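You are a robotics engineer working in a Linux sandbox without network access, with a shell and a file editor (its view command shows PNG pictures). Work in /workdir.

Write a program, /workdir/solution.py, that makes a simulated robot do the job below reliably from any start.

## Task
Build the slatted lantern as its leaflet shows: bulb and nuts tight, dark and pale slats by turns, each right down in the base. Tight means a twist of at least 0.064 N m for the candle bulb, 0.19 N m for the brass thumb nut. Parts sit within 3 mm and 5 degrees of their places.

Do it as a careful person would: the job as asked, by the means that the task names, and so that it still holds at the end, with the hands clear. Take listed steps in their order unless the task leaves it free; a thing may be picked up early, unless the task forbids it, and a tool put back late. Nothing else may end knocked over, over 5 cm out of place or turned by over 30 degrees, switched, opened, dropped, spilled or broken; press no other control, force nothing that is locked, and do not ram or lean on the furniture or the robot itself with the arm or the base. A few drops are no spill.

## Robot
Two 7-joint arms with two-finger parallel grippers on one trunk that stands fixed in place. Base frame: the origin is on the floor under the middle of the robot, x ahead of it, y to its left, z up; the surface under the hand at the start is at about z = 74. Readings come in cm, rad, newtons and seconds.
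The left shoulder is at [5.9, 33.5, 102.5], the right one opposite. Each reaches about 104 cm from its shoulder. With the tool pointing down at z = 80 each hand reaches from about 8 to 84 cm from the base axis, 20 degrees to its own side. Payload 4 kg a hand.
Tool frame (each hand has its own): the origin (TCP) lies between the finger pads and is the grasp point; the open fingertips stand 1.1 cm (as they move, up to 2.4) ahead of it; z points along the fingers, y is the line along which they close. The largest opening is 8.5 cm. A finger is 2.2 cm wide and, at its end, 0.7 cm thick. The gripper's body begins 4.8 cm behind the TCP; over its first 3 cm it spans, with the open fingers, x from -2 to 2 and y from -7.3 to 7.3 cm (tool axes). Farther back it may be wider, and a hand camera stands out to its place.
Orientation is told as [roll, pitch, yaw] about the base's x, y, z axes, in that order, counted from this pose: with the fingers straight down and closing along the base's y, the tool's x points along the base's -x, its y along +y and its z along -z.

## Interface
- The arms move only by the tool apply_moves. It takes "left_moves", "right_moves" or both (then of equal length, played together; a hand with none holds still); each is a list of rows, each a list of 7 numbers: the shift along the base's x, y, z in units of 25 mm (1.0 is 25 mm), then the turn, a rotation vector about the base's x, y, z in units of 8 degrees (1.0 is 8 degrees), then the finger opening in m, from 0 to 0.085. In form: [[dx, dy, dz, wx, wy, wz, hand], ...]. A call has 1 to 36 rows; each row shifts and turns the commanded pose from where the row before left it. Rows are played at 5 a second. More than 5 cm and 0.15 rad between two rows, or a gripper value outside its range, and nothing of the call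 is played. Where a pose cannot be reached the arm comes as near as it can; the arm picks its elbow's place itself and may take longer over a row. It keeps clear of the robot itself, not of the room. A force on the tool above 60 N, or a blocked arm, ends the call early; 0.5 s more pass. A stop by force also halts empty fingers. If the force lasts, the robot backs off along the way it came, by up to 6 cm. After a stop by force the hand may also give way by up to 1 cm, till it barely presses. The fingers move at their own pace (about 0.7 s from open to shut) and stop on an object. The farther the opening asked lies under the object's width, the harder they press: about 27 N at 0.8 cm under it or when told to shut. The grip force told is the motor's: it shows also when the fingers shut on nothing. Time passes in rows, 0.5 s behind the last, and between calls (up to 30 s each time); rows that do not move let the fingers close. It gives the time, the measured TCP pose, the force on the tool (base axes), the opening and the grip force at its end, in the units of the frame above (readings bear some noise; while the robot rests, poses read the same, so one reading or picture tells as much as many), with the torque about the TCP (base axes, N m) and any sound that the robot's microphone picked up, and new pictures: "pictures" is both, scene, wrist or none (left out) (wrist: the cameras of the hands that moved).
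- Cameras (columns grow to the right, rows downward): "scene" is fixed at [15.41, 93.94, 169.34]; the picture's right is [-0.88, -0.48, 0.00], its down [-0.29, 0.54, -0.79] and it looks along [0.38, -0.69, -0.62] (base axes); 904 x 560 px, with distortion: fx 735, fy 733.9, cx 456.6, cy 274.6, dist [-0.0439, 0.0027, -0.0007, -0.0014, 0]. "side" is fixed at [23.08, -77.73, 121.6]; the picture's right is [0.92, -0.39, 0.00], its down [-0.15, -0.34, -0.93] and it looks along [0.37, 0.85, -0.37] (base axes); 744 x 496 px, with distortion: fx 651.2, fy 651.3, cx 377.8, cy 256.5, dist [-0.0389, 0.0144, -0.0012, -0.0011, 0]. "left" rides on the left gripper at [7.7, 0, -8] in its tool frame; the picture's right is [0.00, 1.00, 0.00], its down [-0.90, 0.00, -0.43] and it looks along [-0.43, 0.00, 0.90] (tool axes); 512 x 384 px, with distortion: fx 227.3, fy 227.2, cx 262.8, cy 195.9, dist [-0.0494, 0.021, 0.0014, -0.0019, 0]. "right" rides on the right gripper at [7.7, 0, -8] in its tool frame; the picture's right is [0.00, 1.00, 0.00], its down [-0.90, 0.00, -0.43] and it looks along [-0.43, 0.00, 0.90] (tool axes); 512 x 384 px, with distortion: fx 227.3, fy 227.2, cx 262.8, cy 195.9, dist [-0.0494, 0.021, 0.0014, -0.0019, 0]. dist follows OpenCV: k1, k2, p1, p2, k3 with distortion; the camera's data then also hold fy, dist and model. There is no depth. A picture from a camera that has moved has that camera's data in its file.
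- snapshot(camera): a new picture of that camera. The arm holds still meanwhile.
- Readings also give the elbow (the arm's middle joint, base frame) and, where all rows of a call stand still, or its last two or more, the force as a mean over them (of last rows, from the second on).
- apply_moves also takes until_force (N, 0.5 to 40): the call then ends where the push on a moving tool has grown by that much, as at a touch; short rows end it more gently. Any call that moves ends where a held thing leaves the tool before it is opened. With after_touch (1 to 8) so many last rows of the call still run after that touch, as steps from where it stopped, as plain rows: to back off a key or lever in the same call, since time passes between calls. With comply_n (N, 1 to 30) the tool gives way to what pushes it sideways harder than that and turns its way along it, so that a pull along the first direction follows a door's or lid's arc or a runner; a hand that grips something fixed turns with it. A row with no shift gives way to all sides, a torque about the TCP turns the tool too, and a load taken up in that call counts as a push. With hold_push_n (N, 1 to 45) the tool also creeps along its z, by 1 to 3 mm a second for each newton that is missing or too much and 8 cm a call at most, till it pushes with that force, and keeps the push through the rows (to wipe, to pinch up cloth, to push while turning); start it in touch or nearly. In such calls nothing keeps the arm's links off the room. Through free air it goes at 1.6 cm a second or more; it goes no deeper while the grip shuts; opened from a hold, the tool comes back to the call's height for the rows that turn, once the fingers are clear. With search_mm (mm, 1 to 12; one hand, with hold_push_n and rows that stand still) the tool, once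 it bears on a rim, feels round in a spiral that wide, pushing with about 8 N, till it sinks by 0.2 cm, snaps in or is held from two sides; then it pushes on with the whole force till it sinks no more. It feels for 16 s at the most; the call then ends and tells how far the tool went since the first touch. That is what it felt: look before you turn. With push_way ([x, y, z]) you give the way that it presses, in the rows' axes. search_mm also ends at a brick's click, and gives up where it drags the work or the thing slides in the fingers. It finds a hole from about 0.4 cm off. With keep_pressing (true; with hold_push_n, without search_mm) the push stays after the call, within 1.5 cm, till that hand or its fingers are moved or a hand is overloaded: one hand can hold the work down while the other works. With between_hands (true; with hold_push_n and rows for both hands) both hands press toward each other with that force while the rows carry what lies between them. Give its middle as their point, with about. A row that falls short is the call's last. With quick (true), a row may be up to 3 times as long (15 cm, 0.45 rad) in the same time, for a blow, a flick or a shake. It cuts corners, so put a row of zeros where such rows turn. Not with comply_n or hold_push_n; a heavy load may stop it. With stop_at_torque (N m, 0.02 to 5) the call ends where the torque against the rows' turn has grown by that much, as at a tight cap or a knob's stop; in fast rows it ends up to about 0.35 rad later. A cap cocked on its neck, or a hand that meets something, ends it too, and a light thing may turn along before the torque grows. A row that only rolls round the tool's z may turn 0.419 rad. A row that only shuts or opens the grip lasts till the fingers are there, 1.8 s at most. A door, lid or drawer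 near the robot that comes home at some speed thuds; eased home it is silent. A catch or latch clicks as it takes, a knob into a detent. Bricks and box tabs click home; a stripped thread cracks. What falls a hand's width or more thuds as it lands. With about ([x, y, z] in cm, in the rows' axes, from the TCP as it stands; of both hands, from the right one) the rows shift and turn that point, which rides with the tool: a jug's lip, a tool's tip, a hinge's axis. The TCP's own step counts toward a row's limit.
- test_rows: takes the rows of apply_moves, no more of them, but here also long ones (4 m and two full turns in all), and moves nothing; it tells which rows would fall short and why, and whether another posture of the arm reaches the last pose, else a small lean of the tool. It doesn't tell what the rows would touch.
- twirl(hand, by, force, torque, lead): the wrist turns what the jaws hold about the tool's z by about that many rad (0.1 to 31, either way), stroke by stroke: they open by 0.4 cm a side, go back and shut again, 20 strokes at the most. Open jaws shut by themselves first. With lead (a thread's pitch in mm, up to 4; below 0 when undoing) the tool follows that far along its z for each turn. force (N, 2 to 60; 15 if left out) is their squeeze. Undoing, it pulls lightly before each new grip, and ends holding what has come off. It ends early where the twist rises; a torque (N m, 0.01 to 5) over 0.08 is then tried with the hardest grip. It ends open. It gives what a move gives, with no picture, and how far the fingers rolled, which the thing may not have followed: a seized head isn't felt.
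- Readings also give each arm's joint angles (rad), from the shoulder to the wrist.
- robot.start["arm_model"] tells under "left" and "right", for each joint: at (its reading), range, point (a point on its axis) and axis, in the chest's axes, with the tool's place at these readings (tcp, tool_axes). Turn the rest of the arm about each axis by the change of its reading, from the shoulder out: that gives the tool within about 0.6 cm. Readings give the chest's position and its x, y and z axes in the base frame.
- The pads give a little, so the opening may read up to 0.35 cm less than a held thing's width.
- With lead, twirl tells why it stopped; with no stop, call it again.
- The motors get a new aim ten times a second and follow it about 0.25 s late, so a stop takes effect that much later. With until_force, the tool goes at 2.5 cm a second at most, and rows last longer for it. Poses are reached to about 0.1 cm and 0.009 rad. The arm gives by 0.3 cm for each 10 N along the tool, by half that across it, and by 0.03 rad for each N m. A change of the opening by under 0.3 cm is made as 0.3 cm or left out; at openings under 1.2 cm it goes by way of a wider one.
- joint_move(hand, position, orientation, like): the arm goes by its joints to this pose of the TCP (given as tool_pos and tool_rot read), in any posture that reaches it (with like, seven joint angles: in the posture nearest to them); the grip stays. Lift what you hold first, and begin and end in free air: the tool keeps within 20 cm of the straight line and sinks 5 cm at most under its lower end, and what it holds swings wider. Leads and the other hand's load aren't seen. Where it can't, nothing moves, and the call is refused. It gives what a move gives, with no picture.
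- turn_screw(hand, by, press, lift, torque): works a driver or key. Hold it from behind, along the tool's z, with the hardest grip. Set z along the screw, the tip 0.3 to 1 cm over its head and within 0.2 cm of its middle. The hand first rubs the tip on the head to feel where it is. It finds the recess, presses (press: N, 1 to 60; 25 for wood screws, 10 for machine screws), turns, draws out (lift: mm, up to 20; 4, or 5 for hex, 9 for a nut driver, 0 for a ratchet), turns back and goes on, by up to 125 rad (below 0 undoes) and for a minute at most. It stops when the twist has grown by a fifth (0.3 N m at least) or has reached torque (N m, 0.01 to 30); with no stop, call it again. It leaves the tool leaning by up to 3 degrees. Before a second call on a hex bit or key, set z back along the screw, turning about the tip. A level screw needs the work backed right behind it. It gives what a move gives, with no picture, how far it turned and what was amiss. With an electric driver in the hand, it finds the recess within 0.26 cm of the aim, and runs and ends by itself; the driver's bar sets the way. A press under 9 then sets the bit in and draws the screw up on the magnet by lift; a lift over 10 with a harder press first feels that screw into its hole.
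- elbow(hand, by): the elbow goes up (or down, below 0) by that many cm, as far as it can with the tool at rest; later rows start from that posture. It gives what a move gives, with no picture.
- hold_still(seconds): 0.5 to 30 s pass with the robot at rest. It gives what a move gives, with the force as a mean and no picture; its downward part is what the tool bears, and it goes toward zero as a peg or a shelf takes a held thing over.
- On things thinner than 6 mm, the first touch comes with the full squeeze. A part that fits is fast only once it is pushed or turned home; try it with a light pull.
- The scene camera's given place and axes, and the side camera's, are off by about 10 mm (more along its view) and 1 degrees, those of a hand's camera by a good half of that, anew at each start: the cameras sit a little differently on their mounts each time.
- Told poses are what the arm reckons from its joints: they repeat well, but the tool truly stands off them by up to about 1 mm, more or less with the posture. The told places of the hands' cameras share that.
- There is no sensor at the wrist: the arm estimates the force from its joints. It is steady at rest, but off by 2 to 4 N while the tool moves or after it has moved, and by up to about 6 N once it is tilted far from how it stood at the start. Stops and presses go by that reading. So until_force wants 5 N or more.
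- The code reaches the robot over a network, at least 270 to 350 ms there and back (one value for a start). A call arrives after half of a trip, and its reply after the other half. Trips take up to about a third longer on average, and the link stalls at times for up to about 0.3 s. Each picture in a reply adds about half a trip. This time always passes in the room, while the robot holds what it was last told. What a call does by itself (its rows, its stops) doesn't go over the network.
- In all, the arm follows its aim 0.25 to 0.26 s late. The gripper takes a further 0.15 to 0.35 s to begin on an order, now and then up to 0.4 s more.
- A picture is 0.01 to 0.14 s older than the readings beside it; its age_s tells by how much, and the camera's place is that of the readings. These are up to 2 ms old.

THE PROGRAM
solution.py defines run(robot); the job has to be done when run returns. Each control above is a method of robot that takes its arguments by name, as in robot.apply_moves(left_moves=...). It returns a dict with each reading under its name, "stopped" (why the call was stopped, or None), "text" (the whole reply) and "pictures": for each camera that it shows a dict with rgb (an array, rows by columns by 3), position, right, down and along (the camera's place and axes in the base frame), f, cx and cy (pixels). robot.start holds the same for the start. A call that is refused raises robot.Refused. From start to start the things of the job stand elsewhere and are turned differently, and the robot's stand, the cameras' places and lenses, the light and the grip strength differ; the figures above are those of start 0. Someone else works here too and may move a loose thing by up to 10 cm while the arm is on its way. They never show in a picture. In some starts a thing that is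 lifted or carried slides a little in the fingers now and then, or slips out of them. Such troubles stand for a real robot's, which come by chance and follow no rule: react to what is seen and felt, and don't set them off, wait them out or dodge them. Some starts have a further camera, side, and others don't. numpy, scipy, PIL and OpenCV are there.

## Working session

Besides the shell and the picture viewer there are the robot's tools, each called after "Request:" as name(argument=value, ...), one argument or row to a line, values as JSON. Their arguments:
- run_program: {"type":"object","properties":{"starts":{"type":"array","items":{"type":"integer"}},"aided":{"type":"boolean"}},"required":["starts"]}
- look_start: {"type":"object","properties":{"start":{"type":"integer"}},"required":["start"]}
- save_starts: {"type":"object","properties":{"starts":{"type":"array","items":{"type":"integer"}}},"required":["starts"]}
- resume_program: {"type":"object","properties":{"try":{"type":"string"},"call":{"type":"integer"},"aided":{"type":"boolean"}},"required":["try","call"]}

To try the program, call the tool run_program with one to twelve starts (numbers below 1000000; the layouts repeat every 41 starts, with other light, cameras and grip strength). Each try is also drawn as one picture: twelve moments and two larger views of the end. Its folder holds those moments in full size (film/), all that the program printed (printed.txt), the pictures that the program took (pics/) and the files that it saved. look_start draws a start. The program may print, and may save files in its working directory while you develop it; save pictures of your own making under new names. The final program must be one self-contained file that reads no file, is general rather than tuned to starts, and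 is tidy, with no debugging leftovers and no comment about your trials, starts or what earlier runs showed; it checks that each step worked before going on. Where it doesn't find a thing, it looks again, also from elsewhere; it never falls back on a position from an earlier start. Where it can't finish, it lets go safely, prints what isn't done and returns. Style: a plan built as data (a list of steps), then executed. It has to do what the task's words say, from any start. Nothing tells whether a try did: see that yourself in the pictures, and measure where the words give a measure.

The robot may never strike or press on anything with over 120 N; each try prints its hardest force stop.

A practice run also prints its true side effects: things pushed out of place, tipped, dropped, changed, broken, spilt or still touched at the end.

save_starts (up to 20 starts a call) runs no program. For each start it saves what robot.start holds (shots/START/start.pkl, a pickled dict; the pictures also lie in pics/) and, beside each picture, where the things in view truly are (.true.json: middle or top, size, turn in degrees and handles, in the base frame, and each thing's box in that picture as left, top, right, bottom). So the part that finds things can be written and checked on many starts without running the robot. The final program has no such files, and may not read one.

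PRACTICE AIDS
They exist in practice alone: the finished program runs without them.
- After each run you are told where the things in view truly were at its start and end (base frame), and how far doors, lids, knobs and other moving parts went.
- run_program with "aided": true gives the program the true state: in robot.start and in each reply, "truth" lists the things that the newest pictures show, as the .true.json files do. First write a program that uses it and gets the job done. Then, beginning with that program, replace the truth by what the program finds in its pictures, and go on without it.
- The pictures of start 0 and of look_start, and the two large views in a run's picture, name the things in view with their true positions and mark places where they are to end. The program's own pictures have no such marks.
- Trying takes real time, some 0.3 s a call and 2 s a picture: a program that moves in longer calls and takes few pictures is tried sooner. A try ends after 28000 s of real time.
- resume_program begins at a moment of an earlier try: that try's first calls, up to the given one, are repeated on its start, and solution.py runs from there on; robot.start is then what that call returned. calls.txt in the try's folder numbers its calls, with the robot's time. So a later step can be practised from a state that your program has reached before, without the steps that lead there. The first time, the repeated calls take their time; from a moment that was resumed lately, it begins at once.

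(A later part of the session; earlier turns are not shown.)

```bash
cd /workdir/dev; cat src/e_view.py
```

```text
# ----------------------------------------------------------------------------------------------
# Pictures, and fitting the known shapes to their edges
# ----------------------------------------------------------------------------------------------

TONE_MIX = np.array([[0.33, 0.34, 0.33], [0.9, -0.9, 0], [0.45, 0.45, -0.9]], np.float32)
SHADE_MIX = np.array([[0.33, 0.34, 0.33], [1, 0, -1], [-0.5, 1, -0.5]], np.float32)


class View:
    """A picture, the pose of its camera, and the solids that stood in front of it."""

    def __init__(self, picture, lens_error=np.eye(4), screens=()):
        self.rgb, self.screens = np.ascontiguousarray(picture["rgb"]), list(screens)
        self.focal = np.array([picture["f"], picture.get("fy", picture["f"])], float)
        self.centre = np.array([picture["cx"], picture["cy"]], float)
        self.distortion = np.array(picture.get("dist", np.zeros(5)), float)
        axes = np.column_stack([picture["right"], picture["down"], picture["along"]])
        self.told = pose(picture["position"], Rotation.from_matrix(axes).as_matrix())
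        self.place = self.told @ lens_error
        self.size = np.array(self.rgb.shape[1::-1])
        self.tones = cv2.GaussianBlur(self.rgb.astype(np.float32) @ TONE_MIX.T, (0, 0), 0.6)
        across, down = (cv2.Sobel(self.tones, -1, *order) / 8 for order in ((1, 0), (0, 1)))
        energy = (across ** 2 + down ** 2).sum(2)
        self.grain = 1.0 + math.sqrt(np.percentile(energy, 40))
        lean = np.dstack([(across ** 2 - down ** 2).sum(2), 2 * (across * down).sum(2)])
        self.edges = cv2.GaussianBlur(lean / (energy + (2.5 * self.grain) ** 2)[..., None], (0, 0), 0.7)
        self.white = np.full(3, 150.0)

    @property
    def eye(self):
        return self.place[:3, 3]

    def project(self, points):
        local = (points - self.eye) @ self.place[:3, :3]
        depth = np.maximum(local[..., 2], 1e-3)
        x, y = np.clip(local[..., 0] / depth, -2, 2), np.clip(local[..., 1] / depth, -2, 2)
        k1, k2, p1, p2, k3 = self.distortion
        r2 = x * x + y * y
        scale = 1 + r2 * (k1 + r2 * (k2 + r2 * k3)) * (r2 < 3) + 2 * (p1 * y + p2 * x)
        return np.stack([x * scale + p2 * r2, y * scale + p1 * r2], -1) * self.focal + self.centre

    def rays(self, pixels):
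        flat = cv2.undistortPoints(((pixels - self.centre) / self.focal).reshape(-1, 1, 2), np.eye(3), self.distortion)
        return unit(np.column_stack([flat[:, 0], np.ones(len(flat))]) @ self.place[:3, :3].T)

    def sees(self, points, solids=(), screened=True):
        pixels = self.project(points)
        seen = ((pixels > 4) & (pixels < self.size - 5)).all(1)
        if not seen.any():
            return seen
        ways = unit(points - self.eye)
        middle = unit(ways[seen].mean(0))
        spread = math.acos(min((ways[seen] @ middle).min(), 1))
        for solid in [*self.screens, *solids] if screened else solids:
            to_solid = solid.place[:3, 3] - self.eye
            far, size = length(to_solid), length(solid.half)
            if far < size or math.acos(np.clip(to_solid @ middle / far, -1, 1)) < spread + math.asin(size / far):
                seen &= ~solid.blocks(self.eye, points)
        return seen

    @cached_property
    def clear(self):
        """1 where the picture is not taken up by the robot itself, else 0."""
        columns, rows = np.meshgrid(*(np.arange(2, n, 4.0) - 0.5 for n in self.size))
        points = self.eye + 100 * self.rays(np.dstack([columns, rows]))
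        hidden = np.any([solid.blocks(self.eye, points, -0.15) for solid in self.screens] + [points[:, 0] * 0], 0)
        return cv2.resize(1 - hidden.reshape(rows.shape).astype(np.float32), tuple(self.size))

    @lru_cache(200)
    def likeness(self, colour):
        """How well each pixel agrees with a colour, beside whether it counts."""
        shades = np.log((cv2.GaussianBlur(self.rgb.astype(np.float32), (0, 0), 0.8) + 8) / (self.white + 8)) @ SHADE_MIX.T
        low, high = np.transpose(colour)
        outside = np.maximum(np.maximum(low - shades, shades - high), 0) / (0.12, 0.035, 0.008)
        return np.dstack([np.exp(-(outside ** 2).sum(2)) * self.clear, self.clear]).astype(np.float32)


def sample(image, pixels):
    """An image's values at some pixels."""
    flat = pixels.reshape(-1, 2).astype(np.float32)
    grid = np.resize(flat, (len(flat) // 1000 + 1, 1000, 2))
    values = cv2.remap(image, grid, None, cv2.INTER_LINEAR, borderMode=cv2.BORDER_CONSTANT)
    return values.reshape(-1, *image.shape[2:])[:len(flat)].reshape(*pixels.shape[:-1], *image.shape[2:])


class Trace:
    """The edges of a thing that a view ought to show, as points in the thing's frame."""

    def __init__(self, kind, place, view, solids, pixels_apart=3.0):
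        self.view = view
        eye = carry(inverse(place), view.eye)
        spacing = pixels_apart * length(eye - kind.height / 2 * Z) / view.focal[0]
        pieces = []
        for piece in [*kind.solids, *kind.holes]:
            points, along, inward, contour = piece.outline(eye, spacing)
            hole = piece.half[2] == 0
            keep = contour if hole else np.ones(len(points), bool)
            for other in kind.solids:
                if other is not piece:
                    keep = keep & ~other.blocks(eye, points) & (hole | (other.distance(points) > 0.01))
            foreshortened = np.linalg.norm(np.cross(along, unit(points - eye)), axis=1)
            darker = contour & (kind.colour in (BLACK, DARK) or hole and kind is not COLLAR)
            pieces.append(np.column_stack([points, along, inward, np.where(contour, 1, 0.3) * foreshortened, darker])[keep])
        pieces = np.vstack(pieces)
        self.whole = pieces[:, 9].sum()
        pieces = pieces[view.sees(carry(place, pieces[:, :3]), solids, kind is not FINGERS)]
        self.points, self.along, self.inward = pieces[:, :3], pieces[:, 3:6], pieces[:, 6:9]
        self.weight, self.darker = pieces[:, 9], pieces[:, 10] > 0

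    def laid(self, place):
        """The edge points in the room and in the picture, and the edges' outward normals in the picture."""
        points = carry(place, self.points)
        pixels, ahead, inside = self.view.project(points + 0.01 * np.stack([0 * points, self.along, self.inward]) @ place[:3, :3].T)
        normals = unit(ahead - pixels)[:, ::-1] * (1, -1)
        return points, pixels, normals * np.where(((inside - pixels) * normals).sum(1) > 0, -1, 1)[:, None]

    def match(self, pixels, normals, reach):
        """How far the nearest fitting edge lies along each normal, and how sure that is."""
        steps = np.arange(-reach - 1, reach + 1.01, 0.5)
        beside = normals[:, None, None, ::-1] * (1, -1) * np.array([-1.2, 0, 1.2])[:, None]
        tones = sample(self.view.tones, pixels[:, None, None] + steps[:, None, None] * normals[:, None, None] + beside).mean(2)
        slope = tones[:, 2:] - tones[:, :-2]
        strength = np.linalg.norm(slope, axis=2) * np.where(self.darker[:, None] & (slope[..., 0] < 0), 0.25, 1)
        before, here, after = strength[:, :-2], strength[:, 1:-1], strength[:, 2:]
        appeal = np.sqrt(here) * ((here >= before) & (here > after)) * np.exp(-0.7 * (steps[2:-2] / reach) ** 2)
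        pick = np.arange(len(pixels)), appeal.argmax(1)
        before, here, after = before[pick], here[pick], after[pick]
        offset = steps[2:-2][pick[1]] + 0.25 * np.clip((after - before) / np.maximum(2 * here - before - after, 1e-6), -1, 1)
        return offset, (appeal[pick] > 0) * here ** 4 / (here ** 4 + (2 * self.view.grain) ** 4)


def traces(kind, place, views, solids, pixels_apart=3.0):
    middle = carry(place, [kind.height / 2 * Z])
    near = [view for view in views if (np.abs(view.project(middle) - view.size / 2) < view.size * 0.9).all()]
    return [t for t in (Trace(kind, place, view, solids, pixels_apart) for view in near) if len(t.points) >= 4]


def scan(kind, place, shifts, views, solids):
    """How well the pictures' edges agree with a thing at each of some shifts from a pose."""
    total, weight = np.zeros(len(shifts)), 6.0
    for trace in traces(kind, place, views, solids, 5.0):
        some = slice(None, None, len(trace.points) // 50 + 1)
        points, _, normals = (values[some] for values in trace.laid(place))
        wanted = np.column_stack([normals[:, 0] ** 2 - normals[:, 1] ** 2, 2 * normals[:, 0] * normals[:, 1]])
        found = sample(trace.view.edges, trace.view.project(points + shifts[:, None]))
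        total += np.maximum((found * wanted).sum(2), -0.2) @ trace.weight[some]
        weight += trace.weight[some].sum()
    return total / weight


@dataclass(eq=False)
class Body:
    """A thing to be fitted. The slack is how far it may shift and turn in the pivot's frame."""
    kind: Kind
    place: np.ndarray
    views: list
    solids: list                            # what may hide it
    slack: tuple = (1e-3,) * 3 + (1e-5,) * 3
    pivot: np.ndarray = None
    agreement: float = 0.0                  # the share of the expected edges that is there
    seen: float = 0.0                       # how many whole outlines the pictures ought to show

    def merit(self):
        share = colour_share(self.kind, self.place, self.views, self.solids)
        return self.agreement * min(1, self.seen + 0.4) * min(1, 0.2 + 2 * share)


def fit(bodies, rigs=(), reaches=(3, 2, 1.5, 1.5)):
    """Moves things, and the cameras of each rig alike, till the things' edges lie on the pictures'.

    A rig is a pair of views and their slack. Tells how each rig's cameras were moved, in their own frames."""
    found = [(n, trace) for n, body in enumerate(bodies) for trace in traces(body.kind, body.place, body.views, body.solids)]
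    pivots = [pose(carry(b.place, b.kind.height / 2 * Z)) if b.pivot is None else b.pivot for b in bodies]
    prior = np.diag(1 / np.square(np.concatenate([b.slack for b in bodies] + [slack for _, slack in rigs])))
    change, moves = np.zeros(len(prior)), [np.eye(4)] * (len(bodies) + len(rigs))
    first = {thing: thing.place for thing in [*bodies, *(view for views, _ in rigs for view in views)]}

    def levers(frame, points, pull):
        pull = pull @ frame[:3, :3]
        return np.hstack([pull, np.cross(carry(inverse(frame), points), pull)])

    for reach in reaches if found else ():
        slopes, offsets, weights, owners = [], [], [], []
        for n, trace in found:
            points, pixels, normals = trace.laid(bodies[n].place)
            offset, sure = trace.match(pixels, normals, reach)
            pull = ((trace.view.project(points + 0.01 * np.eye(3)[:, None]) - pixels) * normals).sum(2).T / 0.01
            slope = np.zeros((len(points), len(moves), 6))
            slope[:, n] = levers(shifted(pivots[n], pivots[n][:3, :3] @ moves[n][:3, 3]), points, pull)
            for m, (views, _) in enumerate(rigs, len(bodies)):
                slope[:, m] = -levers(trace.view.place, points, pull) * (trace.view in views)
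            for column, values in zip((slopes, offsets, weights, owners),
                                      (slope.reshape(len(points), -1), offset, sure * trace.weight, np.full(len(points), n))):
                column.append(values)
        slopes, offsets, weights, owners = (np.concatenate(column) for column in (slopes, offsets, weights, owners))
        step = np.zeros(len(change))
        for scale in np.array([1, 0.6, 0.4, 0.35]) * reach:
            trust = weights / (1 + ((offsets - slopes @ step) / scale) ** 2) ** 2
            step = np.linalg.solve(slopes.T @ (slopes * trust[:, None]) + prior, slopes.T @ (trust * offsets) - prior @ change)
        change = change + step
        moves = [pose(c[:3], turn(c[3:])) for c in change.reshape(-1, 6)]
        hits = weights * np.exp(-((offsets - slopes @ step) / 0.9) ** 2)
        for n, body in enumerate(bodies):
            body.place = pivots[n] @ moves[n] @ inverse(pivots[n]) @ first[body]
            body.agreement = hits[owners == n].sum() / (sum(t.weight.sum() for m, t in found if m == n) + 3)
            body.seen = sum(t.weight.sum() / t.whole for m, t in found if m == n)
        for (views, _), move in zip(rigs, moves[len(bodies):]):
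            for view in views:
                view.place = first[view] @ move
    return moves[len(bodies):]


def colour_share(kind, place, views, solids):
    """The share of a thing's visible body that has its colour."""
    points = carry(place, kind.core())
    votes = sum(view.sees(points, solids) @ sample(view.likeness(kind.colour), view.project(points)) for view in views)
    return votes[0] / (votes[1] + 0.5)


def calibrate(views):
    """The error of a hand camera's mount that makes the features of its pictures meet in the room."""
    sift, features, pairs = cv2.SIFT_create(1500, contrastThreshold=0.02), [], []
    for view in views:
        grey = cv2.resize(cv2.cvtColor(view.rgb, cv2.COLOR_RGB2GRAY), None, fx=1.5, fy=1.5, interpolation=cv2.INTER_CUBIC)
        keys, looks = sift.detectAndCompute(grey, None)
        pixels = (np.array([key.pt for key in keys]).reshape(-1, 2) + 0.25) / 1.5 - 0.5
        features.append((view.rays(pixels) @ view.place[:3, :3], looks))

    def misses(error, pairs):
        mount, result = pose(error[:3], turn(error[3:])), []
        for a, b, ways_a, ways_b in pairs:
            a, b = a.told @ mount, b.told @ mount
            plane = unit(np.cross(b[:3, 3] - a[:3, 3], ways_a @ a[:3, :3].T))
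            result.append((plane * (ways_b @ b[:3, :3].T)).sum(1) * views[0].focal[0])
        return np.concatenate(result)

    for (a, (ways_a, looks_a)), (b, (ways_b, looks_b)) in combinations(zip(views, features), 2):
        matches = np.array([(m.queryIdx, m.trainIdx) for m, second in cv2.BFMatcher().knnMatch(looks_a, looks_b, k=2)
                            if m.distance < 0.75 * second.distance]).reshape(-1, 2)
        if len(matches) >= 8 and length(a.eye - b.eye) > 3:
            ways_a, ways_b = ways_a[matches[:, 0]], ways_b[matches[:, 1]]
            good = (np.linalg.norm(ways_a - ways_b, axis=1) > 0.02) & (np.abs(misses(np.zeros(6), [(a, b, ways_a, ways_b)])) < 12)
            pairs.append((a, b, ways_a[good], ways_b[good]))
    if sum(len(pair[2]) for pair in pairs) < 60:
        raise Trouble("the pictures have too little in common to calibrate a hand camera")
    error, usual = np.zeros(6), np.array([0.6, 0.6, 0.6, 0.012, 0.012, 0.012])
    for scale in (2, 0.6, 0.3):
        error = least_squares(lambda e: np.append(misses(e, pairs), 0.15 * e / usual), error, loss="cauchy", f_scale=scale, x_scale=usual).x
    return pose(error[:3], turn(error[3:]))
```

```bash
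cd /workdir/dev; cat src/f_find.py; cat e4.py
```

```text
# ----------------------------------------------------------------------------------------------
# Finding things: the pictures vote for a colour over the table, and the edges decide
# ----------------------------------------------------------------------------------------------

WORK_AREA = ((43.0, 90.0), (-60.0, 60.0))
POOR_MERIT, FAIR_MERIT, GOOD_MERIT = 0.25, 0.36, 0.55
SMALL_SLACK = (0.3, 0.3, 0.1, 0.02, 0.02, 0.03)


def mat_colour(views, floor):
    """The mat is the bluest thing on the table."""
    points = np.array(list(product(*(np.arange(*span) for span in WORK_AREA), [floor])))
    colours = np.vstack([sample(view.rgb, view.project(points))[view.sees(points)] for view in views]) + 1.0
    colours = colours[colours.sum(1) > np.percentile(colours.sum(1), 20)]
    warmth = colours[:, 0] / colours[:, 2]
    return np.median(colours[warmth < np.percentile(warmth, 30)], 0)


class Votes:
    """The share of some views that show a colour, on level grids over an area."""

    def __init__(self, views, area=WORK_AREA, cell=0.4):
        self.views, self.cell = views, cell
        self.grid = np.stack(np.meshgrid(*(np.arange(*span, cell) for span in area), indexing="ij"), -1)

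    @lru_cache(200)
    def layer(self, colour, level):
        points = np.dstack([self.grid, np.full(self.grid.shape[:2], level * self.cell)])
        votes = sum(sample(view.likeness(colour), view.project(points)) for view in self.views)
        return votes[..., 0] / (votes[..., 1] + 0.3)

    @lru_cache(200)
    def contrast(self, colour, level, size):
        """A layer without the bands of the table's edges."""
        layer = self.layer(colour, level)
        return layer - 0.9 * np.maximum(*(ndimage.gaussian_filter1d(layer, size / self.cell, axis) for axis in (0, 1)))

    def score(self, kind, place):
        """The vote for a thing that is moved from a pose near the origin to each point of the grid."""
        core = carry(place, kind.core())
        size = 2 + 2 * round(np.linalg.norm(core[:, :2], axis=1).max())
        steps = np.unique(np.round(core / self.cell).astype(int), axis=0)
        pad, (rows, columns) = np.abs(steps[:, :2]).max(), self.grid.shape[:2]
        layers = {k: np.pad(self.contrast(kind.colour, k, size), pad, "edge") for k in set(steps[:, 2])}
        return sum(layers[k][pad + i:pad + i + rows, pad + j:pad + j + columns] for i, j, k in steps) / len(steps)


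def resting_poses(kind, floor, tilts):
    """The poses in which a thing may rest on the floor with its middle over the origin."""
    for lean in tilts:
        axes = turn(lean * DEG * X)
        middle = axes @ kind.core().mean(0)
        skin = kind.skin() @ axes.T - middle
        period = 2 * math.pi / (kind.spins if lean % 180 == 0 else 1)
        count = 1 if period < 0.5 else math.ceil(period * np.linalg.norm(skin[:, :2], axis=1).max() / (0.8 if lean % 90 == 0 else 1.2))
        for yaw in np.arange(count) * period / count:
            yield pose((0, 0, floor - skin[:, 2].min()), turn(yaw * Z)) @ pose(-middle, axes)


def collides(part, others):
    """Whether a thing would share much of its room with one of some others."""
    def inside(a, b):
        if a.kind in SLATS and b.kind is RACK or length(a.middle() - b.middle()) > 18:
            return 0.0
        points = carry(a.place, a.kind.core())
        return (np.min([solid.distance(points) for solid in b.solids()], 0) < 0).mean()
    return any(max(inside(part, other), inside(other, part)) > 0.2 for other in others)


def judge(kind, place, views, solids, slack=(0.5, 0.5, 0.5, 0.08, 0.08, 0.08), reaches=(3, 2, 1.5, 1.5)):
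    """The part that grows out of fitting a kind of thing from a pose."""
    body = Body(kind, place, views, solids, slack)
    fit([body], reaches=reaches)
    return Part(kind, body.place, merit=body.merit())


def settle(kind, guesses, shifts, views, solids):
    """The fits that grow out of the most promising of some rough poses."""
    rough = []
    for place in guesses:
        scores = scan(kind, place, shifts, views, solids)
        rough.append((scores.max(), shifted(place, shifts[scores.argmax()])))
    rough.sort(key=lambda item: -item[0])
    return [judge(kind, place, views, solids) for score, place in rough[:5] if score > 0.7 * rough[0][0]]


def search(kind, tilts, votes, bench, others):
    """The best fits at the spots that look like a kind of thing, the most likely spot first."""
    solids = bench.things()
    places = list(resting_poses(kind, bench.floor, tilts))
    scores = np.array([np.maximum(*(votes.score(kind, shifted(place, z * Z)) for z in (-MAT_THICKNESS, kind.raised / 2)))
                       for place in places])
    best = scores.max(0)

    def best_fit(guesses, spot, reach):
        on_mat = bench.mat is not None and bench.mat.distance(np.array([*spot[:2], bench.floor])) < 0.01
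        heights = np.arange(-0.3 if on_mat else -MAT_THICKNESS - 0.2, kind.raised + 0.1, 0.3)
        shifts = np.array(list(product(*[np.arange(-reach, reach + 0.1, 0.25)] * 2, heights)))
        guesses = [place for place in guesses if not collides(Part(kind, place), others)]
        fits = [part for part in settle(kind, guesses, shifts, votes.views, solids) if not collides(part, others)]
        return max(fits, key=lambda part: part.merit, default=None)

    peaks = np.argwhere((best == ndimage.maximum_filter(best, 7)) & (best > 0.05))
    for i, j in sorted(peaks, key=lambda peak: -best[tuple(peak)])[:40]:
        near = np.s_[max(i - 2, 0):i + 3, max(j - 2, 0):j + 3]
        local = scores[(slice(None), *near)].reshape(len(places), -1)
        spots = votes.grid[near].reshape(-1, 2)[local.argmax(1)]
        order = [k for k in np.argsort(-local.max(1)) if local[k].max() > 0.6 * best[i, j]]
        most = 20 if kind is BULB else 8
        order = order[:most] + [k for k in order[most:] if abs(places[k][2, 2]) > 0.99][:2]
        part = best_fit([shifted(places[k], (*spots[k], 0)) for k in order], votes.grid[i, j], 1.0)
        if part and len(tilts) > 2 and 0.2 < part.merit < 0.65:
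            spot = carry(part.place, kind.core().mean(0)) * (1, 1, 0)
            again = best_fit([shifted(place, spot) for place in places], spot, 0.5)
            part = again if again and again.merit > part.merit else part
        if part:
            yield part


def distinct(parts, count, least=FAIR_MERIT):
    kept = []
    for part in sorted(parts, key=lambda part: -part.merit):
        if part.merit > least and len(kept) < count and not collides(part, kept):
            kept.append(part)
    return kept


def find(kind, count, votes, bench, hints=(), tilts=None):
    """Up to so many things of a kind that the bench does not know yet; the hints are tried first."""
    others = bench.parts + bench.fixtures
    parts = [judge(kind, place, votes.views, bench.things(), SMALL_SLACK)
             for place in hints if not collides(Part(kind, place), others)]
    if len(distinct(parts, count)) < count:
        tilts = tilts or kind.tilts
        for group in (tilts[:1], tilts[1:]) if len(tilts) == 2 else (tilts,):
            for part in islice(search(kind, group, votes, bench, others), 2 * count + 4):
                parts.append(part)
                if sum(kept.merit > GOOD_MERIT for kept in distinct(parts, count)) == count:
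                    break
            if len(distinct(parts, count)) == count:
                break
    return distinct(parts, count)


def find_mat(views, floor):
    votes = Votes(views, cell=0.25)
    labels, _ = ndimage.label(ndimage.binary_opening(votes.layer(MAT, floor / votes.cell) > 0.45, iterations=3))
    sizes = np.bincount(labels.ravel())
    sizes[0] = 0
    middle, size, angle = cv2.minAreaRect(votes.grid[sizes[labels] > 0.15 * sizes.max()].astype(np.float32))
    if abs(wrap(angle, 180)) > 45:
        size = size[::-1]
    return Solid("box", pose((*middle, floor - MAT_THICKNESS / 2), turn(wrap(angle, 90) * DEG * Z)), np.array([*size, MAT_THICKNESS]) / 2)


def upright(place, height):
    return pose((*place[:2, 3], height), turn(heading(place) * Z))


def map_bench(rigs):
    """Finds the base and the fixtures, and trims the mounts of the cameras that took each rig of views."""
    bench, views = Bench(), [view for rig in rigs for view in rig]
    votes = Votes(views)
    anchors = find(BASE, 1, votes, bench)
    if not anchors:
        raise Trouble("the base is not in sight")
    bench.fixtures = anchors[:]
    anchors += find(FRAME, 1, votes, bench, tilts=(0,)) + find(SLEEVE, 4, votes, bench, tilts=(0,))
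    bodies = [Body(part.kind, part.place, views, [s for other in anchors if other is not part for s in other.solids()],
                   (0.5, 0.5, 0.5, 0.02, 0.02, 0.02)) for part in anchors]
    bodies += [Body(FINGERS, view.told @ inverse(CAMERA_MOUNT), [view], []) for view in views]
    for reaches in (8, 5, 3, 2), (3, 2, 1.5):
        fit(bodies, [(rig, (0.5, 0.5, 0.5, 0.01, 0.01, 0.01)) for rig in rigs], reaches)
    place = bodies[0].place
    bench.lantern = pose(place[:3, 3], turn(wrap(heading(place), math.pi / 2) * Z))
    bench.floor = place[2, 3] - BASE_HEIGHT
    bench.mat = find_mat(views, bench.floor)
    bench.fixtures = [Part(BASE, bench.lantern)]
    (near, right, _), (far, left, _) = bench.mat.extent()
    bench.area = (near - 6, far + 0.5), (right - 4, left + 4)
    bench.surroundings = [box((near - 4.5, far + 30), (right - 3, left + 3), (0, bench.floor - MAT_THICKNESS)),
                          bar((far + 3.3, 0, bench.floor - 1.5), (far + 18.3, 0, bench.floor + 26), 1, 70)]
    votes = Votes(views, bench.area)
    bench.parts = [Part(body.kind, body.place) for body in bodies[1:len(anchors)]]
    bench.surroundings += [solid.at(part.place) for part in bench.parts for solid in part.kind.stand]
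    for kind in SLATS:
        bench.parts += find(kind, 4, votes, bench, tilts=(0,))
    racks = [upright(slat.place @ inverse(slot), bench.floor) for slat in bench.loose(*SLATS) for slot in RACK_SLOTS]
    bench.fixtures += find(RACK, 2, votes, bench, racks)
    bench.fixtures += find(HOLDER, 1, votes, bench)
    slats = [Part(DARK_SLAT, rack.place @ slot) for rack in bench.all(RACK) for slot in RACK_SLOTS]
    bench.parts = bench.loose(FRAME, SLEEVE) + slats
    for slat in slats:
        slat.kind = max(SLATS, key=lambda kind: colour_share(kind, slat.place, views, bench.things(slat)))
    return bench


def take_stock(bench, views):
    """Checks that the loose parts are where they were, and looks for those that are not."""
    seen = [judge(part.kind, part.place, views, bench.things(part), SMALL_SLACK) for part in bench.loose(*KIT)]
    bench.parts = [part for part in bench.parts if part.fitted]
    for kind, count in KIT.items():
        least = POOR_MERIT if kind in SLATS else GOOD_MERIT - 0.1
        bench.parts += distinct([part for part in seen if part.kind is kind], count - len(bench.all(kind)), least)
    votes = Votes(views, bench.area)
    for kind, count in KIT.items():
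        bench.parts += find(kind, count - len(bench.all(kind)), votes, bench)
    for part in bench.loose(COLLAR, NUT, SHADE):
        for level in bench.floor, bench.floor - MAT_THICKNESS:
            if tilt(part.place) < 8 * DEG and abs(part.place[2, 3] - level) < 0.35:
                part.place = pose((*part.middle()[:2], level))
SURVEY = [((56, 44, 109), 0, (0, -20)), ((66, 30, 107), 75, (15, -12)), ((63, 38, 108), 150, (20, 0)),
          ((63, 15, 108), 180, (25, 0)), ((66, 6, 107), 100, (20, -25)), ((60, 2, 108), 30, (12, -10)),
          ((56, 24, 109), -25, (-8, 0))]
def survey_pose(arm, position, yaw, lean):
    swing = turn(DEG * np.cross((lean[0], arm.sign * lean[1], 0), Z))
    return arm.within_reach(pose(np.multiply(position, (1, arm.sign, 1)), swing @ facing(arm.sign * yaw * DEG, 0)))
def both(robot, paths, **opts):
    rows={a:a.rows(p) for a,p in paths.items()}
    n=max(len(r) for r in rows.values())
    rows={a:r+[[0.0]*6+[a.grip/100]]*(n-len(r)) for a,r in rows.items()}
    for k in range(0,n,36):
        rep=robot.apply_moves(**{f'{a.side}_moves':r[k:k+36] for a,r in rows.items()},**(opts if k+36>=n else {}))
    for a,p in paths.items(): a.read(rep); a.aim=p[-1]
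    return rep
def run(robot):
    log()
    L,R=arms=[Arm(robot,'left'),Arm(robot,'right')]
    t0=time.time(); say(L);say(R)
    for l,r in zip(SURVEY,SURVEY[::-1]):
        both(robot,{L:L.sweep(L.aim,survey_pose(L,*l)),R:R.sweep(R.aim,survey_pose(R,*r))},pictures='wrist')
        say(L);say(R)
    print('end',time.time()-t0)
```

```bash
cd /workdir/dev; cat exp_common.py; echo ------; cat e9.py; echo ------; cat off.py; echo -----; cat t8.py t13.py t23.py truthbench.py lg; ls ../runs ../runs/013* | head -80
```

```text
import time, pickle
np.set_printoptions(precision=2,suppress=True,linewidth=200)
def desc(T):
    s,y=swing_and_yaw(T[:3,:3]); return f'{T[:3,3].round(2)} yaw {y/DEG:.0f} lean {length(s)/DEG:.0f}'
def say(a,tag=''):
    d,an=gap_between(a.tool,a.aim)
    print(f"{tag:12s} {a.side[0]} t={a.reply['time']} {desc(a.tool)} err {d:.2f} {an/DEG:.2f} f {a.force} tq {a.torque} op {a.opening} sq {a.squeeze} q {a.joints[[2,3,5,6]]} {a.reply['stopped'] or ''}",flush=True)
def extra(rep):
    return ' | '.join(l for l in rep['text'].split('\n') if not l.startswith(('left_','right_','time','chest')))
def travel(arm,other,bench,goal):
    path=route(arm,goal,bench.solids(arm.held.part if arm.held else None)+other.solids(),bench.ceiling())
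    if path is None: raise Trouble('no route')
    r=arm.follow(path)
    if r: print('travel:',r,extra(arm.reply))
def park_pose(arm,bench):
    return pose((40,arm.sign*42,104),facing(arm.sign*20*DEG,10*DEG))
def watch_pose(arm,bench):
    c=bench.lantern[:3,3]
    return pose(c+(-17,arm.sign*21,24),facing(-arm.sign*40*DEG+ (0),15*DEG))
def pick(tr,other,bench):
    arm=tr.arm;k=tr.held.part.kind
    col=column(arm,tr.pick,draw_out(k),rise_needed(tr.pick,bench.ceiling(),tr.held))
    arm.grip=pick_opening(k)
    travel(arm,other,bench,col[-1]); arm.follow(col[::-1][1:-2]); arm.robot.snapshot(camera=arm.side)
    arm.nudge(tr.pick,1.0); say(arm,'at pick')
    arm.set_grip(k.width-0.9); say(arm,'gripped'); arm.held=tr.held
    arm.follow(col[1:]); say(arm,'lifted')
def put(tr,other,bench,straight,release=True):
    arm=tr.arm;k=tr.held.part.kind
    col=column(arm,tr.put,straight,rise_needed(tr.put,bench.ceiling(),tr.held))
    hover=shifted(tr.put,straight*Z)
    travel(arm,other,bench,col[-1]); arm.follow([p for p in col[::-1] if p[2,3]>=hover[2,3]-1e-6]); say(arm,'hover')
    arm.robot.snapshot(camera=arm.side)
    for off in [(0,0),(.1,0),(-.1,0),(0,.1),(0,-.1),(.15,.15),(-.15,.15),(-.15,-.15),(.15,-.15)]:
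        arm.nudge(shifted(hover,(*off,0)))
        arm.nudge(shifted(tr.put,(*off,-0.4)),0.5,until_force=6); say(arm,f'down {off}'); print('   ',extra(arm.reply))
        if arm.tool[2,3]<tr.put[2,3]+(1.2 if k is BULB else 0.4): break
    tr.held.part.place=arm.tool@tr.held.offset; tr.held.part.fitted=True
    if release:
        arm.set_grip(k.width+0.9); arm.held=None; arm.robot.snapshot(camera=arm.side)
        col=column(arm,arm.aim,3,rise_needed(arm.aim,bench.ceiling()))
        arm.follow(col[1:]); say(arm,'left')
def truth_of(arm,name):
    print('   truth',[(t['centre'],t['yaw'],t['tilt']) for t in arm.robot.snapshot(camera=arm.side)['truth'] if t['name']==name])
def log():
    import sys; sys.stdout=open('log.txt','w',buffering=1)
def save(b,name):
    pickle.dump((b.lantern,b.fixtures and None,[(p.kind.name,p.place,p.fitted) for p in b.parts]),open(name,'wb'))
def restore(name):
    lan,_,parts=pickle.load(open(name,'rb'))
    b=truth_bench([dict(name='top frame',centre=(72.5,lan[1,3]+32,76.9),yaw=0,tilt=0)])
    KINDS[NUT.name]=NUT
    b.parts=[Part(KINDS[n],p,f) for n,p,f in parts]; return b
def search(arm,mm=4,n=10,rows=2):
    arm.follow([],rest=rows,hold_push_n=n,search_mm=mm,push_way=[0,0,-1]); arm.aim=arm.tool.copy(); say(arm,'search'); print('   ',extra(arm.reply))
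def put2(tr,other,bench,straight,off=(0,0),tol=0.4,release=True):
    arm=tr.arm;k=tr.held.part.kind
    col=column(arm,tr.put,straight,rise_needed(tr.put,bench.ceiling(),tr.held))
    hover=shifted(tr.put,(*off,straight))
    travel(arm,other,bench,col[-1]); arm.follow([p for p in col[::-1] if p[2,3]>=hover[2,3]-1e-6]); say(arm,'hover')
    arm.nudge(hover,pictures='wrist'); say(arm,'aligned'); print('   miss',arm.tool[:3,3]-hover[:3,3])
    for n in range(4):
        arm.follow(line(arm.aim,shifted(arm.aim,(tr.put[2,3]-0.4-arm.aim[2,3])*Z),0.5),until_force=6); say(arm,'down'); print('    above',arm.tool[2,3]-tr.put[2,3])
        if arm.tool[2,3]<tr.put[2,3]+tol: break
        arm.robot.snapshot(camera=arm.side)
        search(arm)
        arm.robot.snapshot(camera=arm.side)
    else: raise Trouble('blocked')
    tr.held.part.place=arm.tool@tr.held.offset; tr.held.part.fitted=True
    if release:
        arm.set_grip(k.width+0.9); arm.held=None; arm.robot.snapshot(camera=arm.side)
        col=column(arm,arm.aim,3,rise_needed(arm.aim,bench.ceiling()))
        arm.follow(col[1:]); say(arm,'left')
def look(arm,other=None):
    pic=arm.robot.snapshot(camera=arm.side)['pictures'][arm.side]
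    return View(pic,arm.lens_error,[s.at(arm.tool) for s,_ in hand_solids(round(arm.opening,1))[:14]]+(other.solids() if other else []))
def anchor(view,b,without=None):
    "fit the view to the lantern"
    fr=[p for p in b.parts if p.kind is FRAME and p.fitted]
    kind,place,sol=(FRAME,fr[0].place,[s for s in b.solids(fr[0]) ]) if fr else (BASE,b.lantern,b.fixtures[2:]+[s for p in b.parts for s in p.solids()])
    sol=[s for p in b.parts if p not in fr and p is not without for s in p.solids()]
    f=fit(kind,place,[view],sol,(.15,.15,.15,.004,.004,.004),view.place)
    C=place@inverse(f.place); view.place=C@view.place; view.screens=[s.at(C) for s in view.screens]
    print('    anchor',carry(C,place[:3,3])-place[:3,3],turn_vector(C[:3,:3])/DEG,'%.2f %.2f'%(f.agreement,f.seen))
    return C
def inhand(arm,b,other=None):
    h=arm.held; k=h.part.kind; h.part.place=arm.tool@h.offset
    v=look(arm); C=anchor(v,b,h.part); tool=C@arm.tool; V=[v]
    if other: w=look(other,arm); anchor(w,b,h.part); V.append(w)
    f=fit(k,tool@h.offset,V,b.solids(h.part),(.3,.12,.3,.01,.06,.02),tool)
    d=inverse(tool)@f.place@inverse(h.offset)
    print('    inhand',d[:3,3],turn_vector(d[:3,:3])/DEG,'%.2f %.2f'%(f.agreement,f.seen),'foot',f.place[:3,3],'tilt',f.place[:2,2]/DEG)
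    h.offset=inverse(arm.tool)@f.place; return f.place
def align(arm,b,target,other=None,n=3):
    for i in range(n):
        pl=inhand(arm,b,other); k=arm.held.part.kind
        R=turn_between(pl[:3,2],target[:3,2]) if k.spins>4 else target[:3,:3]@pl[:3,:3].T
        if k is NUT: R=np.eye(3)
        print('    miss',pl[:3,3]-target[:3,3],turn_vector(R)/DEG)
        if abs(pl[:2,3]-target[:2,3]).max()<0.065 and length(turn_vector(R))<0.6*DEG: break
        goal=pose(target[:3,3],R@pl[:3,:3])@inverse(arm.held.offset)
        arm.nudge(goal)
def roll(arm,by,sink=0,per=0.3,**opts):
    n=math.ceil(abs(by)/per)
    rows=[[0,0,-sink/2.5/n,0,0,by/n/(8*DEG),arm.grip/100]]*n
    arm.read(arm.robot.apply_moves(**{arm.side+'_moves':rows},**opts)); arm.aim=arm.tool.copy()
def still(arm,tag):
    arm.read(arm.robot.hold_still(seconds=0.6)); say(arm,tag)
def setup4(robot):
    L,R=arms=[Arm(robot,'left'),Arm(robot,'right')]
    for a in arms: a.lens_error=np.load(f'/workdir/dev/d4_{a.side}.npy'); a.grip=a.opening
    return L,R
------
def inhand2(arm,b,other):
    h=arm.held; k=h.part.kind; h.part.place=arm.tool@h.offset
    v=look(arm); w=look(other,arm); C=anchor(w,b,h.part)
    f0=fit(k,arm.tool@h.offset,[w],b.solids(h.part),(.3,.15,.3,.01,.04,.02),arm.tool,reaches=(5,3,2,1.5))
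    f1=fit(k,arm.tool@h.offset,[v],b.solids(h.part),(.3,.15,.3,.01,.04,.02),arm.tool,reaches=(5,3,2,1.5))
    f=fit(k,arm.tool@h.offset,[v,w],b.solids(h.part),(.3,.15,.3,.01,.04,.02),arm.tool,reaches=(5,3,2,1.5))
    for n,g in (('other',f0),('own',f1),('both',f)):
        d=inverse(arm.tool)@g.place@inverse(h.offset)
        print('    inhand',n,d[:3,3],turn_vector(d[:3,:3])/DEG,'%.2f %.2f'%(g.agreement,g.seen),'foot',g.place[:3,3],'tilt',g.place[:2,2]/DEG)
    h.offset=inverse(arm.tool)@f.place; return f.place
def run(robot):
    log(); t0=time.time()
    L,R=arms=setup4(robot); oth={L:R,R:L}
    b=restore('/workdir/runs/009_start4/state.pkl')
    w=pose(b.lantern[:3,3]+(-11,21,27),facing(-62*DEG+2*math.pi,35*DEG)); print(L.strain(w),L.wrist_joints(w))
    travel(L,R,b,w); say(L,'watch')
    v=look(L); anchor(v,b)
    fr=[p for p in b.parts if p.kind is FRAME][0]
    fr.place=b.lantern@pose((-0.08,0,13),turn(-0.6*DEG*Z))
    for k,sg in((DARK_SLAT,-1),(PALE_SLAT,1)):
      for q in QUARTERS:
        local=pose(axes=q)@pose((5.8,sg*1.9,-1.5),QUARTERS[1]); pl=b.lantern@local
        print('==',k.name,pl[:3,3],'real',round(time.time()-t0))
        tr=best_transfer([R],b,b.loose(k),[pl],16.1)
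        if tr is None: print('none'); continue
        a=R; pick(tr,L,b)
        pl=tr.put@tr.held.offset
        mouth=carry(fr.place,local[:3,3]*(1,1,0)+(0,0,1)); ax=unit(mouth-carry(b.lantern,local[:3,3]*(1,1,0)))
        seat=pose(pl[:3,3]-1.5*(ax-Z),turn_between(Z,ax)@pl[:3,:3])
        col=column(a,tr.put,16.1,rise_needed(tr.put,b.ceiling(),tr.held))
        travel(a,L,b,col[-1]); hover=shifted(seat,16.1*ax); a.follow([hover@inverse(tr.held.offset)]); say(a,'hover')
        for i in range(3):
            p=inhand2(a,b,L); d,an=gap_between(p,hover); print('    miss',p[:3,3]-hover[:3,3],turn_vector(p[:3,:3]@hover[:3,:3].T)/DEG)
            if abs(p[:2,3]-hover[:2,3]).max()<0.07 and angle_between(p[:3,2],ax)<0.4*DEG: break
            R_=hover[:3,:3]@p[:3,:3].T; sw=turn_vector(R_); R_=turn(sw*(np.abs(sw)>0.33*DEG))
            a.nudge(pose(hover[:3,3],R_@p[:3,:3])@inverse(a.held.offset))
        for n in range(4):
            goal=seat[:3,3]-0.3*ax-(a.tool@a.held.offset)[:3,3]
            a.follow(line(a.aim,shifted(a.aim,goal),0.5),until_force=6); say(a,'down'); foot=(a.tool@a.held.offset)[:3,3]; print('    foot above',foot-seat[:3,3])
            if foot[2]-seat[2,3]<0.4: break
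            inhand2(a,b,L); search(a,mm=3)
        inhand2(a,b,L)
        a.set_grip(1.4); a.held=None; tr.held.part.place=seat; tr.held.part.fitted=True
        col=column(a,a.aim,3,rise_needed(a.aim,b.ceiling())); a.follow(col[1:]); say(a,'left')
        w=look(L,a); anchor(w,b); g=fit(k,seat,[w],b.solids(tr.held.part),(.1,.1,.5,.005,.005,.01)); print('    rests',g.place[:3,3]-seat[:3,3],'%.2f %.2f'%(g.agreement,g.seen))
    travel(R,L,b,park_pose(R,b)); save(b,'state.pkl'); print('real',round(time.time()-t0))
------
import pickle,sys,json,glob,time,os
for f in sorted(glob.glob('/workdir/dev/src/[a-z]_*.py')): exec(compile(open(f).read(),f,'exec'))
exec(open('/workdir/dev/truthbench.py').read())
from PIL import Image, ImageDraw
np.set_printoptions(precision=2,suppress=True,linewidth=200)
def things(s):
    th={}
    for f in glob.glob(f'/workdir/shots/{s%41}/pics/*.true.json'):
        for t in json.load(open(f))['things']: th[(t['name'],tuple(t['centre']))]=t
    return list(th.values())
def loadview(f,lens=np.eye(4),opening=8.5):
    f=f.replace('.png',''); d=json.load(open(f+'.json')); d['rgb']=np.array(Image.open(f+'.png').convert('RGB'))
    v=View(d,lens); v.name=f; v.opening=opening; rescreen(v); return v
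def rescreen(v):
    tool=v.told@inverse(CAMERA_MOUNT); v.screens=[s.at(tool) for s,_ in hand_solids(v.opening)[:14]]
def survey(run):
    out=[];L={}
    for side in ('left','right'):
        V=[loadview(f) for f in sorted(glob.glob(f'/workdir/runs/{run}/pics/*_{side}.png'))[1:8]]
        c=f'/workdir/dev/cache/{run}_{side}.npy'
        if os.path.exists(c): e=np.load(c); e=e if e.ndim==2 else pose(e[:3],turn(e[3:]))
        else: e=calibrate(V); np.save(c,e)
        for v in V: v.place=v.told@e
        for v in V: v.side=side
        out+=V;L[side]=e
    return out,L
def overlay(view,items,zoom=4,pad=12,solids=(),size=None):
    P=[]
    for kind,place in items:
        t=Trace(kind,place,view,solids)
        if len(t.points): P.append(t.laid(place)[1])
    if not P: return None
    P=np.vstack(P); lo=np.floor(P.min(0)-pad).astype(int); hi=np.ceil(P.max(0)+pad).astype(int)
    if size: zoom=size/(hi-lo).max()
    im=Image.fromarray(view.rgb).crop((*lo,*hi)); im=im.resize((int(im.width*zoom),int(im.height*zoom)),Image.BICUBIC); d=ImageDraw.Draw(im)
    for p in (P-lo+0.5)*zoom: d.rectangle([p[0]-.6,p[1]-.6,p[0]+.6,p[1]+.6],fill=(255,0,0))
    return im
def sheet(ims,out,cols):
    ims=[i for i in ims if i is not None]
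    w=max(i.width for i in ims);h=max(i.height for i in ims)
    W=Image.new('RGB',(cols*w,((len(ims)+cols-1)//cols)*h))
    for k,i in enumerate(ims):W.paste(i,((k%cols)*w,(k//cols)*h))
    W.save('/workdir/v/'+out)
def desc(T):
    s,y=swing_and_yaw(T[:3,:3]); return f'{T[:3,3].round(1)} yaw {y/DEG:.0f} lean {length(s)/DEG:.0f}'
RUNS=[f'006_start{s}' for s in (0,6,19,22)]+[f'013_start{s}' for s in (42,43,48,51,52,54,62,66,74,76,80,81)]
def truth_of_run(run):
    return things(int(run.split('start')[1]))
T81=[('brass collar',(51.7,32.1,75.9),0,0),('opal shade',(67.2,20.1,80.7),0,0),('candle bulb',(65.7,-14.3,77.0),71,98)]
_things=things
def things(s):
    if s%41!=40: return _things(s)
    return [t for t in _things(4) if t['name'] not in [n for n,*_ in T81]]+[dict(name=n,centre=list(c),yaw=y,tilt=t) for n,c,y,t in T81]
def survey2(run):
    V,L=survey(run)
    for W in (V[:7],V[7:]):
        m=mat_colour(W,75)
        for v in W: v.white=m
    return V,L

def vec(T): return np.r_[T[:3,3],turn_vector(T[:3,:3])/DEG]
def survey3(run):
    V,L=survey2(run); M=np.load(f'/workdir/dev/cache/{run}_true.npy')
    for k,v in enumerate(V): v.place=v.told@M[k//7]
    return V
def agree(kind,place,views,solids,reach=3,sig=1.3):
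    a=w=0
    for t in traces(kind,place,views,solids):
        _,px,n=t.laid(place); o,s=t.match(px,n,reach); a+=(t.weight*s*np.exp(-(o/sig)**2)).sum(); w+=t.weight.sum()
    return a/(w+1e-6)
def csearch(f,p,steps,rounds=3):
    p=dict(p); best=f(p)
    for r in range(rounds):
        for k in steps:
            for d in (1,-1):
                while True:
                    q=dict(p); q[k]+=d*steps[k]/2**r; v=f(q)
                    if v>best: best,p=v,q
                    else: break
        print({k:round(float(v),3) for k,v in p.items()},round(best,3),flush=True)
    return p
-----
from off import *
import types
def fake(s):
    st=pickle.load(open(f'/workdir/shots/{s}/start.pkl','rb')); r=types.SimpleNamespace(start=st); return [Arm(r,'left'),Arm(r,'right')]
if __name__=='__main__':
  for s in range(40):
    th=things(s); dy=[t for t in th if t['name']=='top frame'][0]['centre'][1]-33
    a=fake(s); print(s,round(dy),a[0].shoulder,a[1].shoulder,np.array(a[0].links), 'side' in a[0].robot.start['pictures'])
from off import *
TR=pickle.load(open('cache/bulbs.pkl','rb'))
for run in [r for r in RUNS if r.split('start')[1] in sys.argv[1:]]:
    V,L=survey2(run); tb=truth_bench(truth_of_run(run)); T0=time.time(); tb.loose(BULB)[0].place=TR[run]
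    b=map_bench([V[:7],V[7:]]); T1=time.time(); take_stock(b,V); print(run,'%.0f %.0f s'%(T1-T0,time.time()-T1),end=' ')
    off=b.lantern[:3,3]-tb.lantern[:3,3]; last=None
    for q in b.fixtures+b.parts:
        k=q.kind; mid=q.middle(); T=[t for t in tb.parts+tb.fixtures if t.kind is k]
        t=min(T,key=lambda t:length(mid-t.middle())) if T else None; e=length(mid-t.middle()-off) if T else 9
        if k in (HOLDER,BULB,NUT) or q.merit<.5 or e>.3: print(('' if k is last else k.name[-6:]+':')+f'{q.merit*100:.0f}',f'e{e*10:.1f}' if e<1 else ','.join(f'{v:.1f}' for v in mid-(0,tb.lantern[1,3]-1,0)),f't{tilt(q.place)/DEG:.0f}' if tilt(q.place)>2.5*DEG else '',end=';'); last=k
    print('' if len(b.parts)==20 and len(b.fixtures)==4 else 'MISSING',flush=True)
    pickle.dump((b.lantern,[(p.kind.name,p.place) for p in b.parts+b.fixtures]),open(f'cache/{run}.pkl','wb'))
from t8 import *
TR=pickle.load(open('cache/bulbs.pkl','rb'))
for run in RUNS:
    s=int(run.split('start')[1]); arms=fake(s%41%40); tb=truth_bench(truth_of_run(run)); q=tb.loose(BULB)[0]; q.place=TR[run]
    if tilt(q.place)<.1: continue
    t0=time.time(); print(run,q.middle()-(0,tb.lantern[1,3]-1,0),q.place[:3,2])
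    for name,pl,st in (('socket',tb.lantern@pose(2*Z),1.6),('holder',tb.all(HOLDER)[0].place@pose(.3*Z),2.5)):
        tr=best_transfer(arms,tb,[q],pl,st,True)
        print('   ',name,tr and (tr.arm.side,desc(tr.pick),tr.opening,round(tr.cost,2),desc(inverse(tr.held.offset))),'%.1f s'%(time.time()-t0))
KINDS={k.name:k for k in (COLLAR,BULB,SHADE,SLEEVE,FRAME,DARK_SLAT,PALE_SLAT)}
def truth_bench(things,nuts=()):
    dy=[t for t in things if t['name']=='top frame'][0]['centre'][1]-33
    b=Bench(75.2,pose((67,1+dy,77.6)),box((51,84),(-42+dy,44+dy),(74.2,75.2)))
    b.surroundings=[box((47,110),(-44.5+dy,46.5+dy),(60,74.2)),bar((87,1+dy,73.5),(102,1+dy,101),1,21)]
    b.fixtures=[Part(BASE,b.lantern),Part(HOLDER,pose((61.5,-13.5+dy,75.2)))]+[Part(RACK,pose((x,-29+dy,75.2),QUARTERS[1])) for x in (56,65)]
    for t in things:
        k=KINDS[t['name']]; c=np.array(t['centre'])
        R=turn(t['yaw']*DEG*Z)
        if t['tilt']>5: R=turn(t['yaw']*DEG*Z)@turn(t['tilt']*DEG*Y)
        b.parts.append(Part(k,pose(c-R[:,2]*k.height/2,R)))
    for n in nuts: b.parts.append(Part(NUT,pose(n)))
    return b
#!/bin/bash
cat /workdir/runs/$1/log.txt | sed 's/the commanded pose \(now lies\|is now\).*//; s/\(left\|right\) joints allow[^|]*//; s/the force on the tool changed by as much as was asked/TOUCH/; s/ (left hand)//; s/ (right hand)//; s/  */ /g' | cut -c1-230
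../runs:
003_start4
004_start4
005_start4
006_start0
006_start19
006_start2
006_start22
006_start6
006_start9
007_start4
008_start4
009_start4
009_start6
010_start4
011_start4
012_start4
013_start42
013_start43
013_start48
013_start51
013_start52
013_start54
013_start62
013_start66
013_start74
013_start76
013_start80
013_start81

../runs/013_start42:
calls.txt
film
film.png
log.txt
pics
printed.txt
solution.py

../runs/013_start43:
calls.txt
film
film.png
log.txt
pics
printed.txt
solution.py

../runs/013_start48:
calls.txt
film
film.png
log.txt
pics
printed.txt
solution.py

../runs/013_start51:
calls.txt
film
film.png
log.txt
pics
printed.txt
solution.py

../runs/013_start52:
calls.txt
film
film.png
log.txt
pics
printed.txt
solution.py

../runs/013_start54:
calls.txt
film
film.png
log.txt
```

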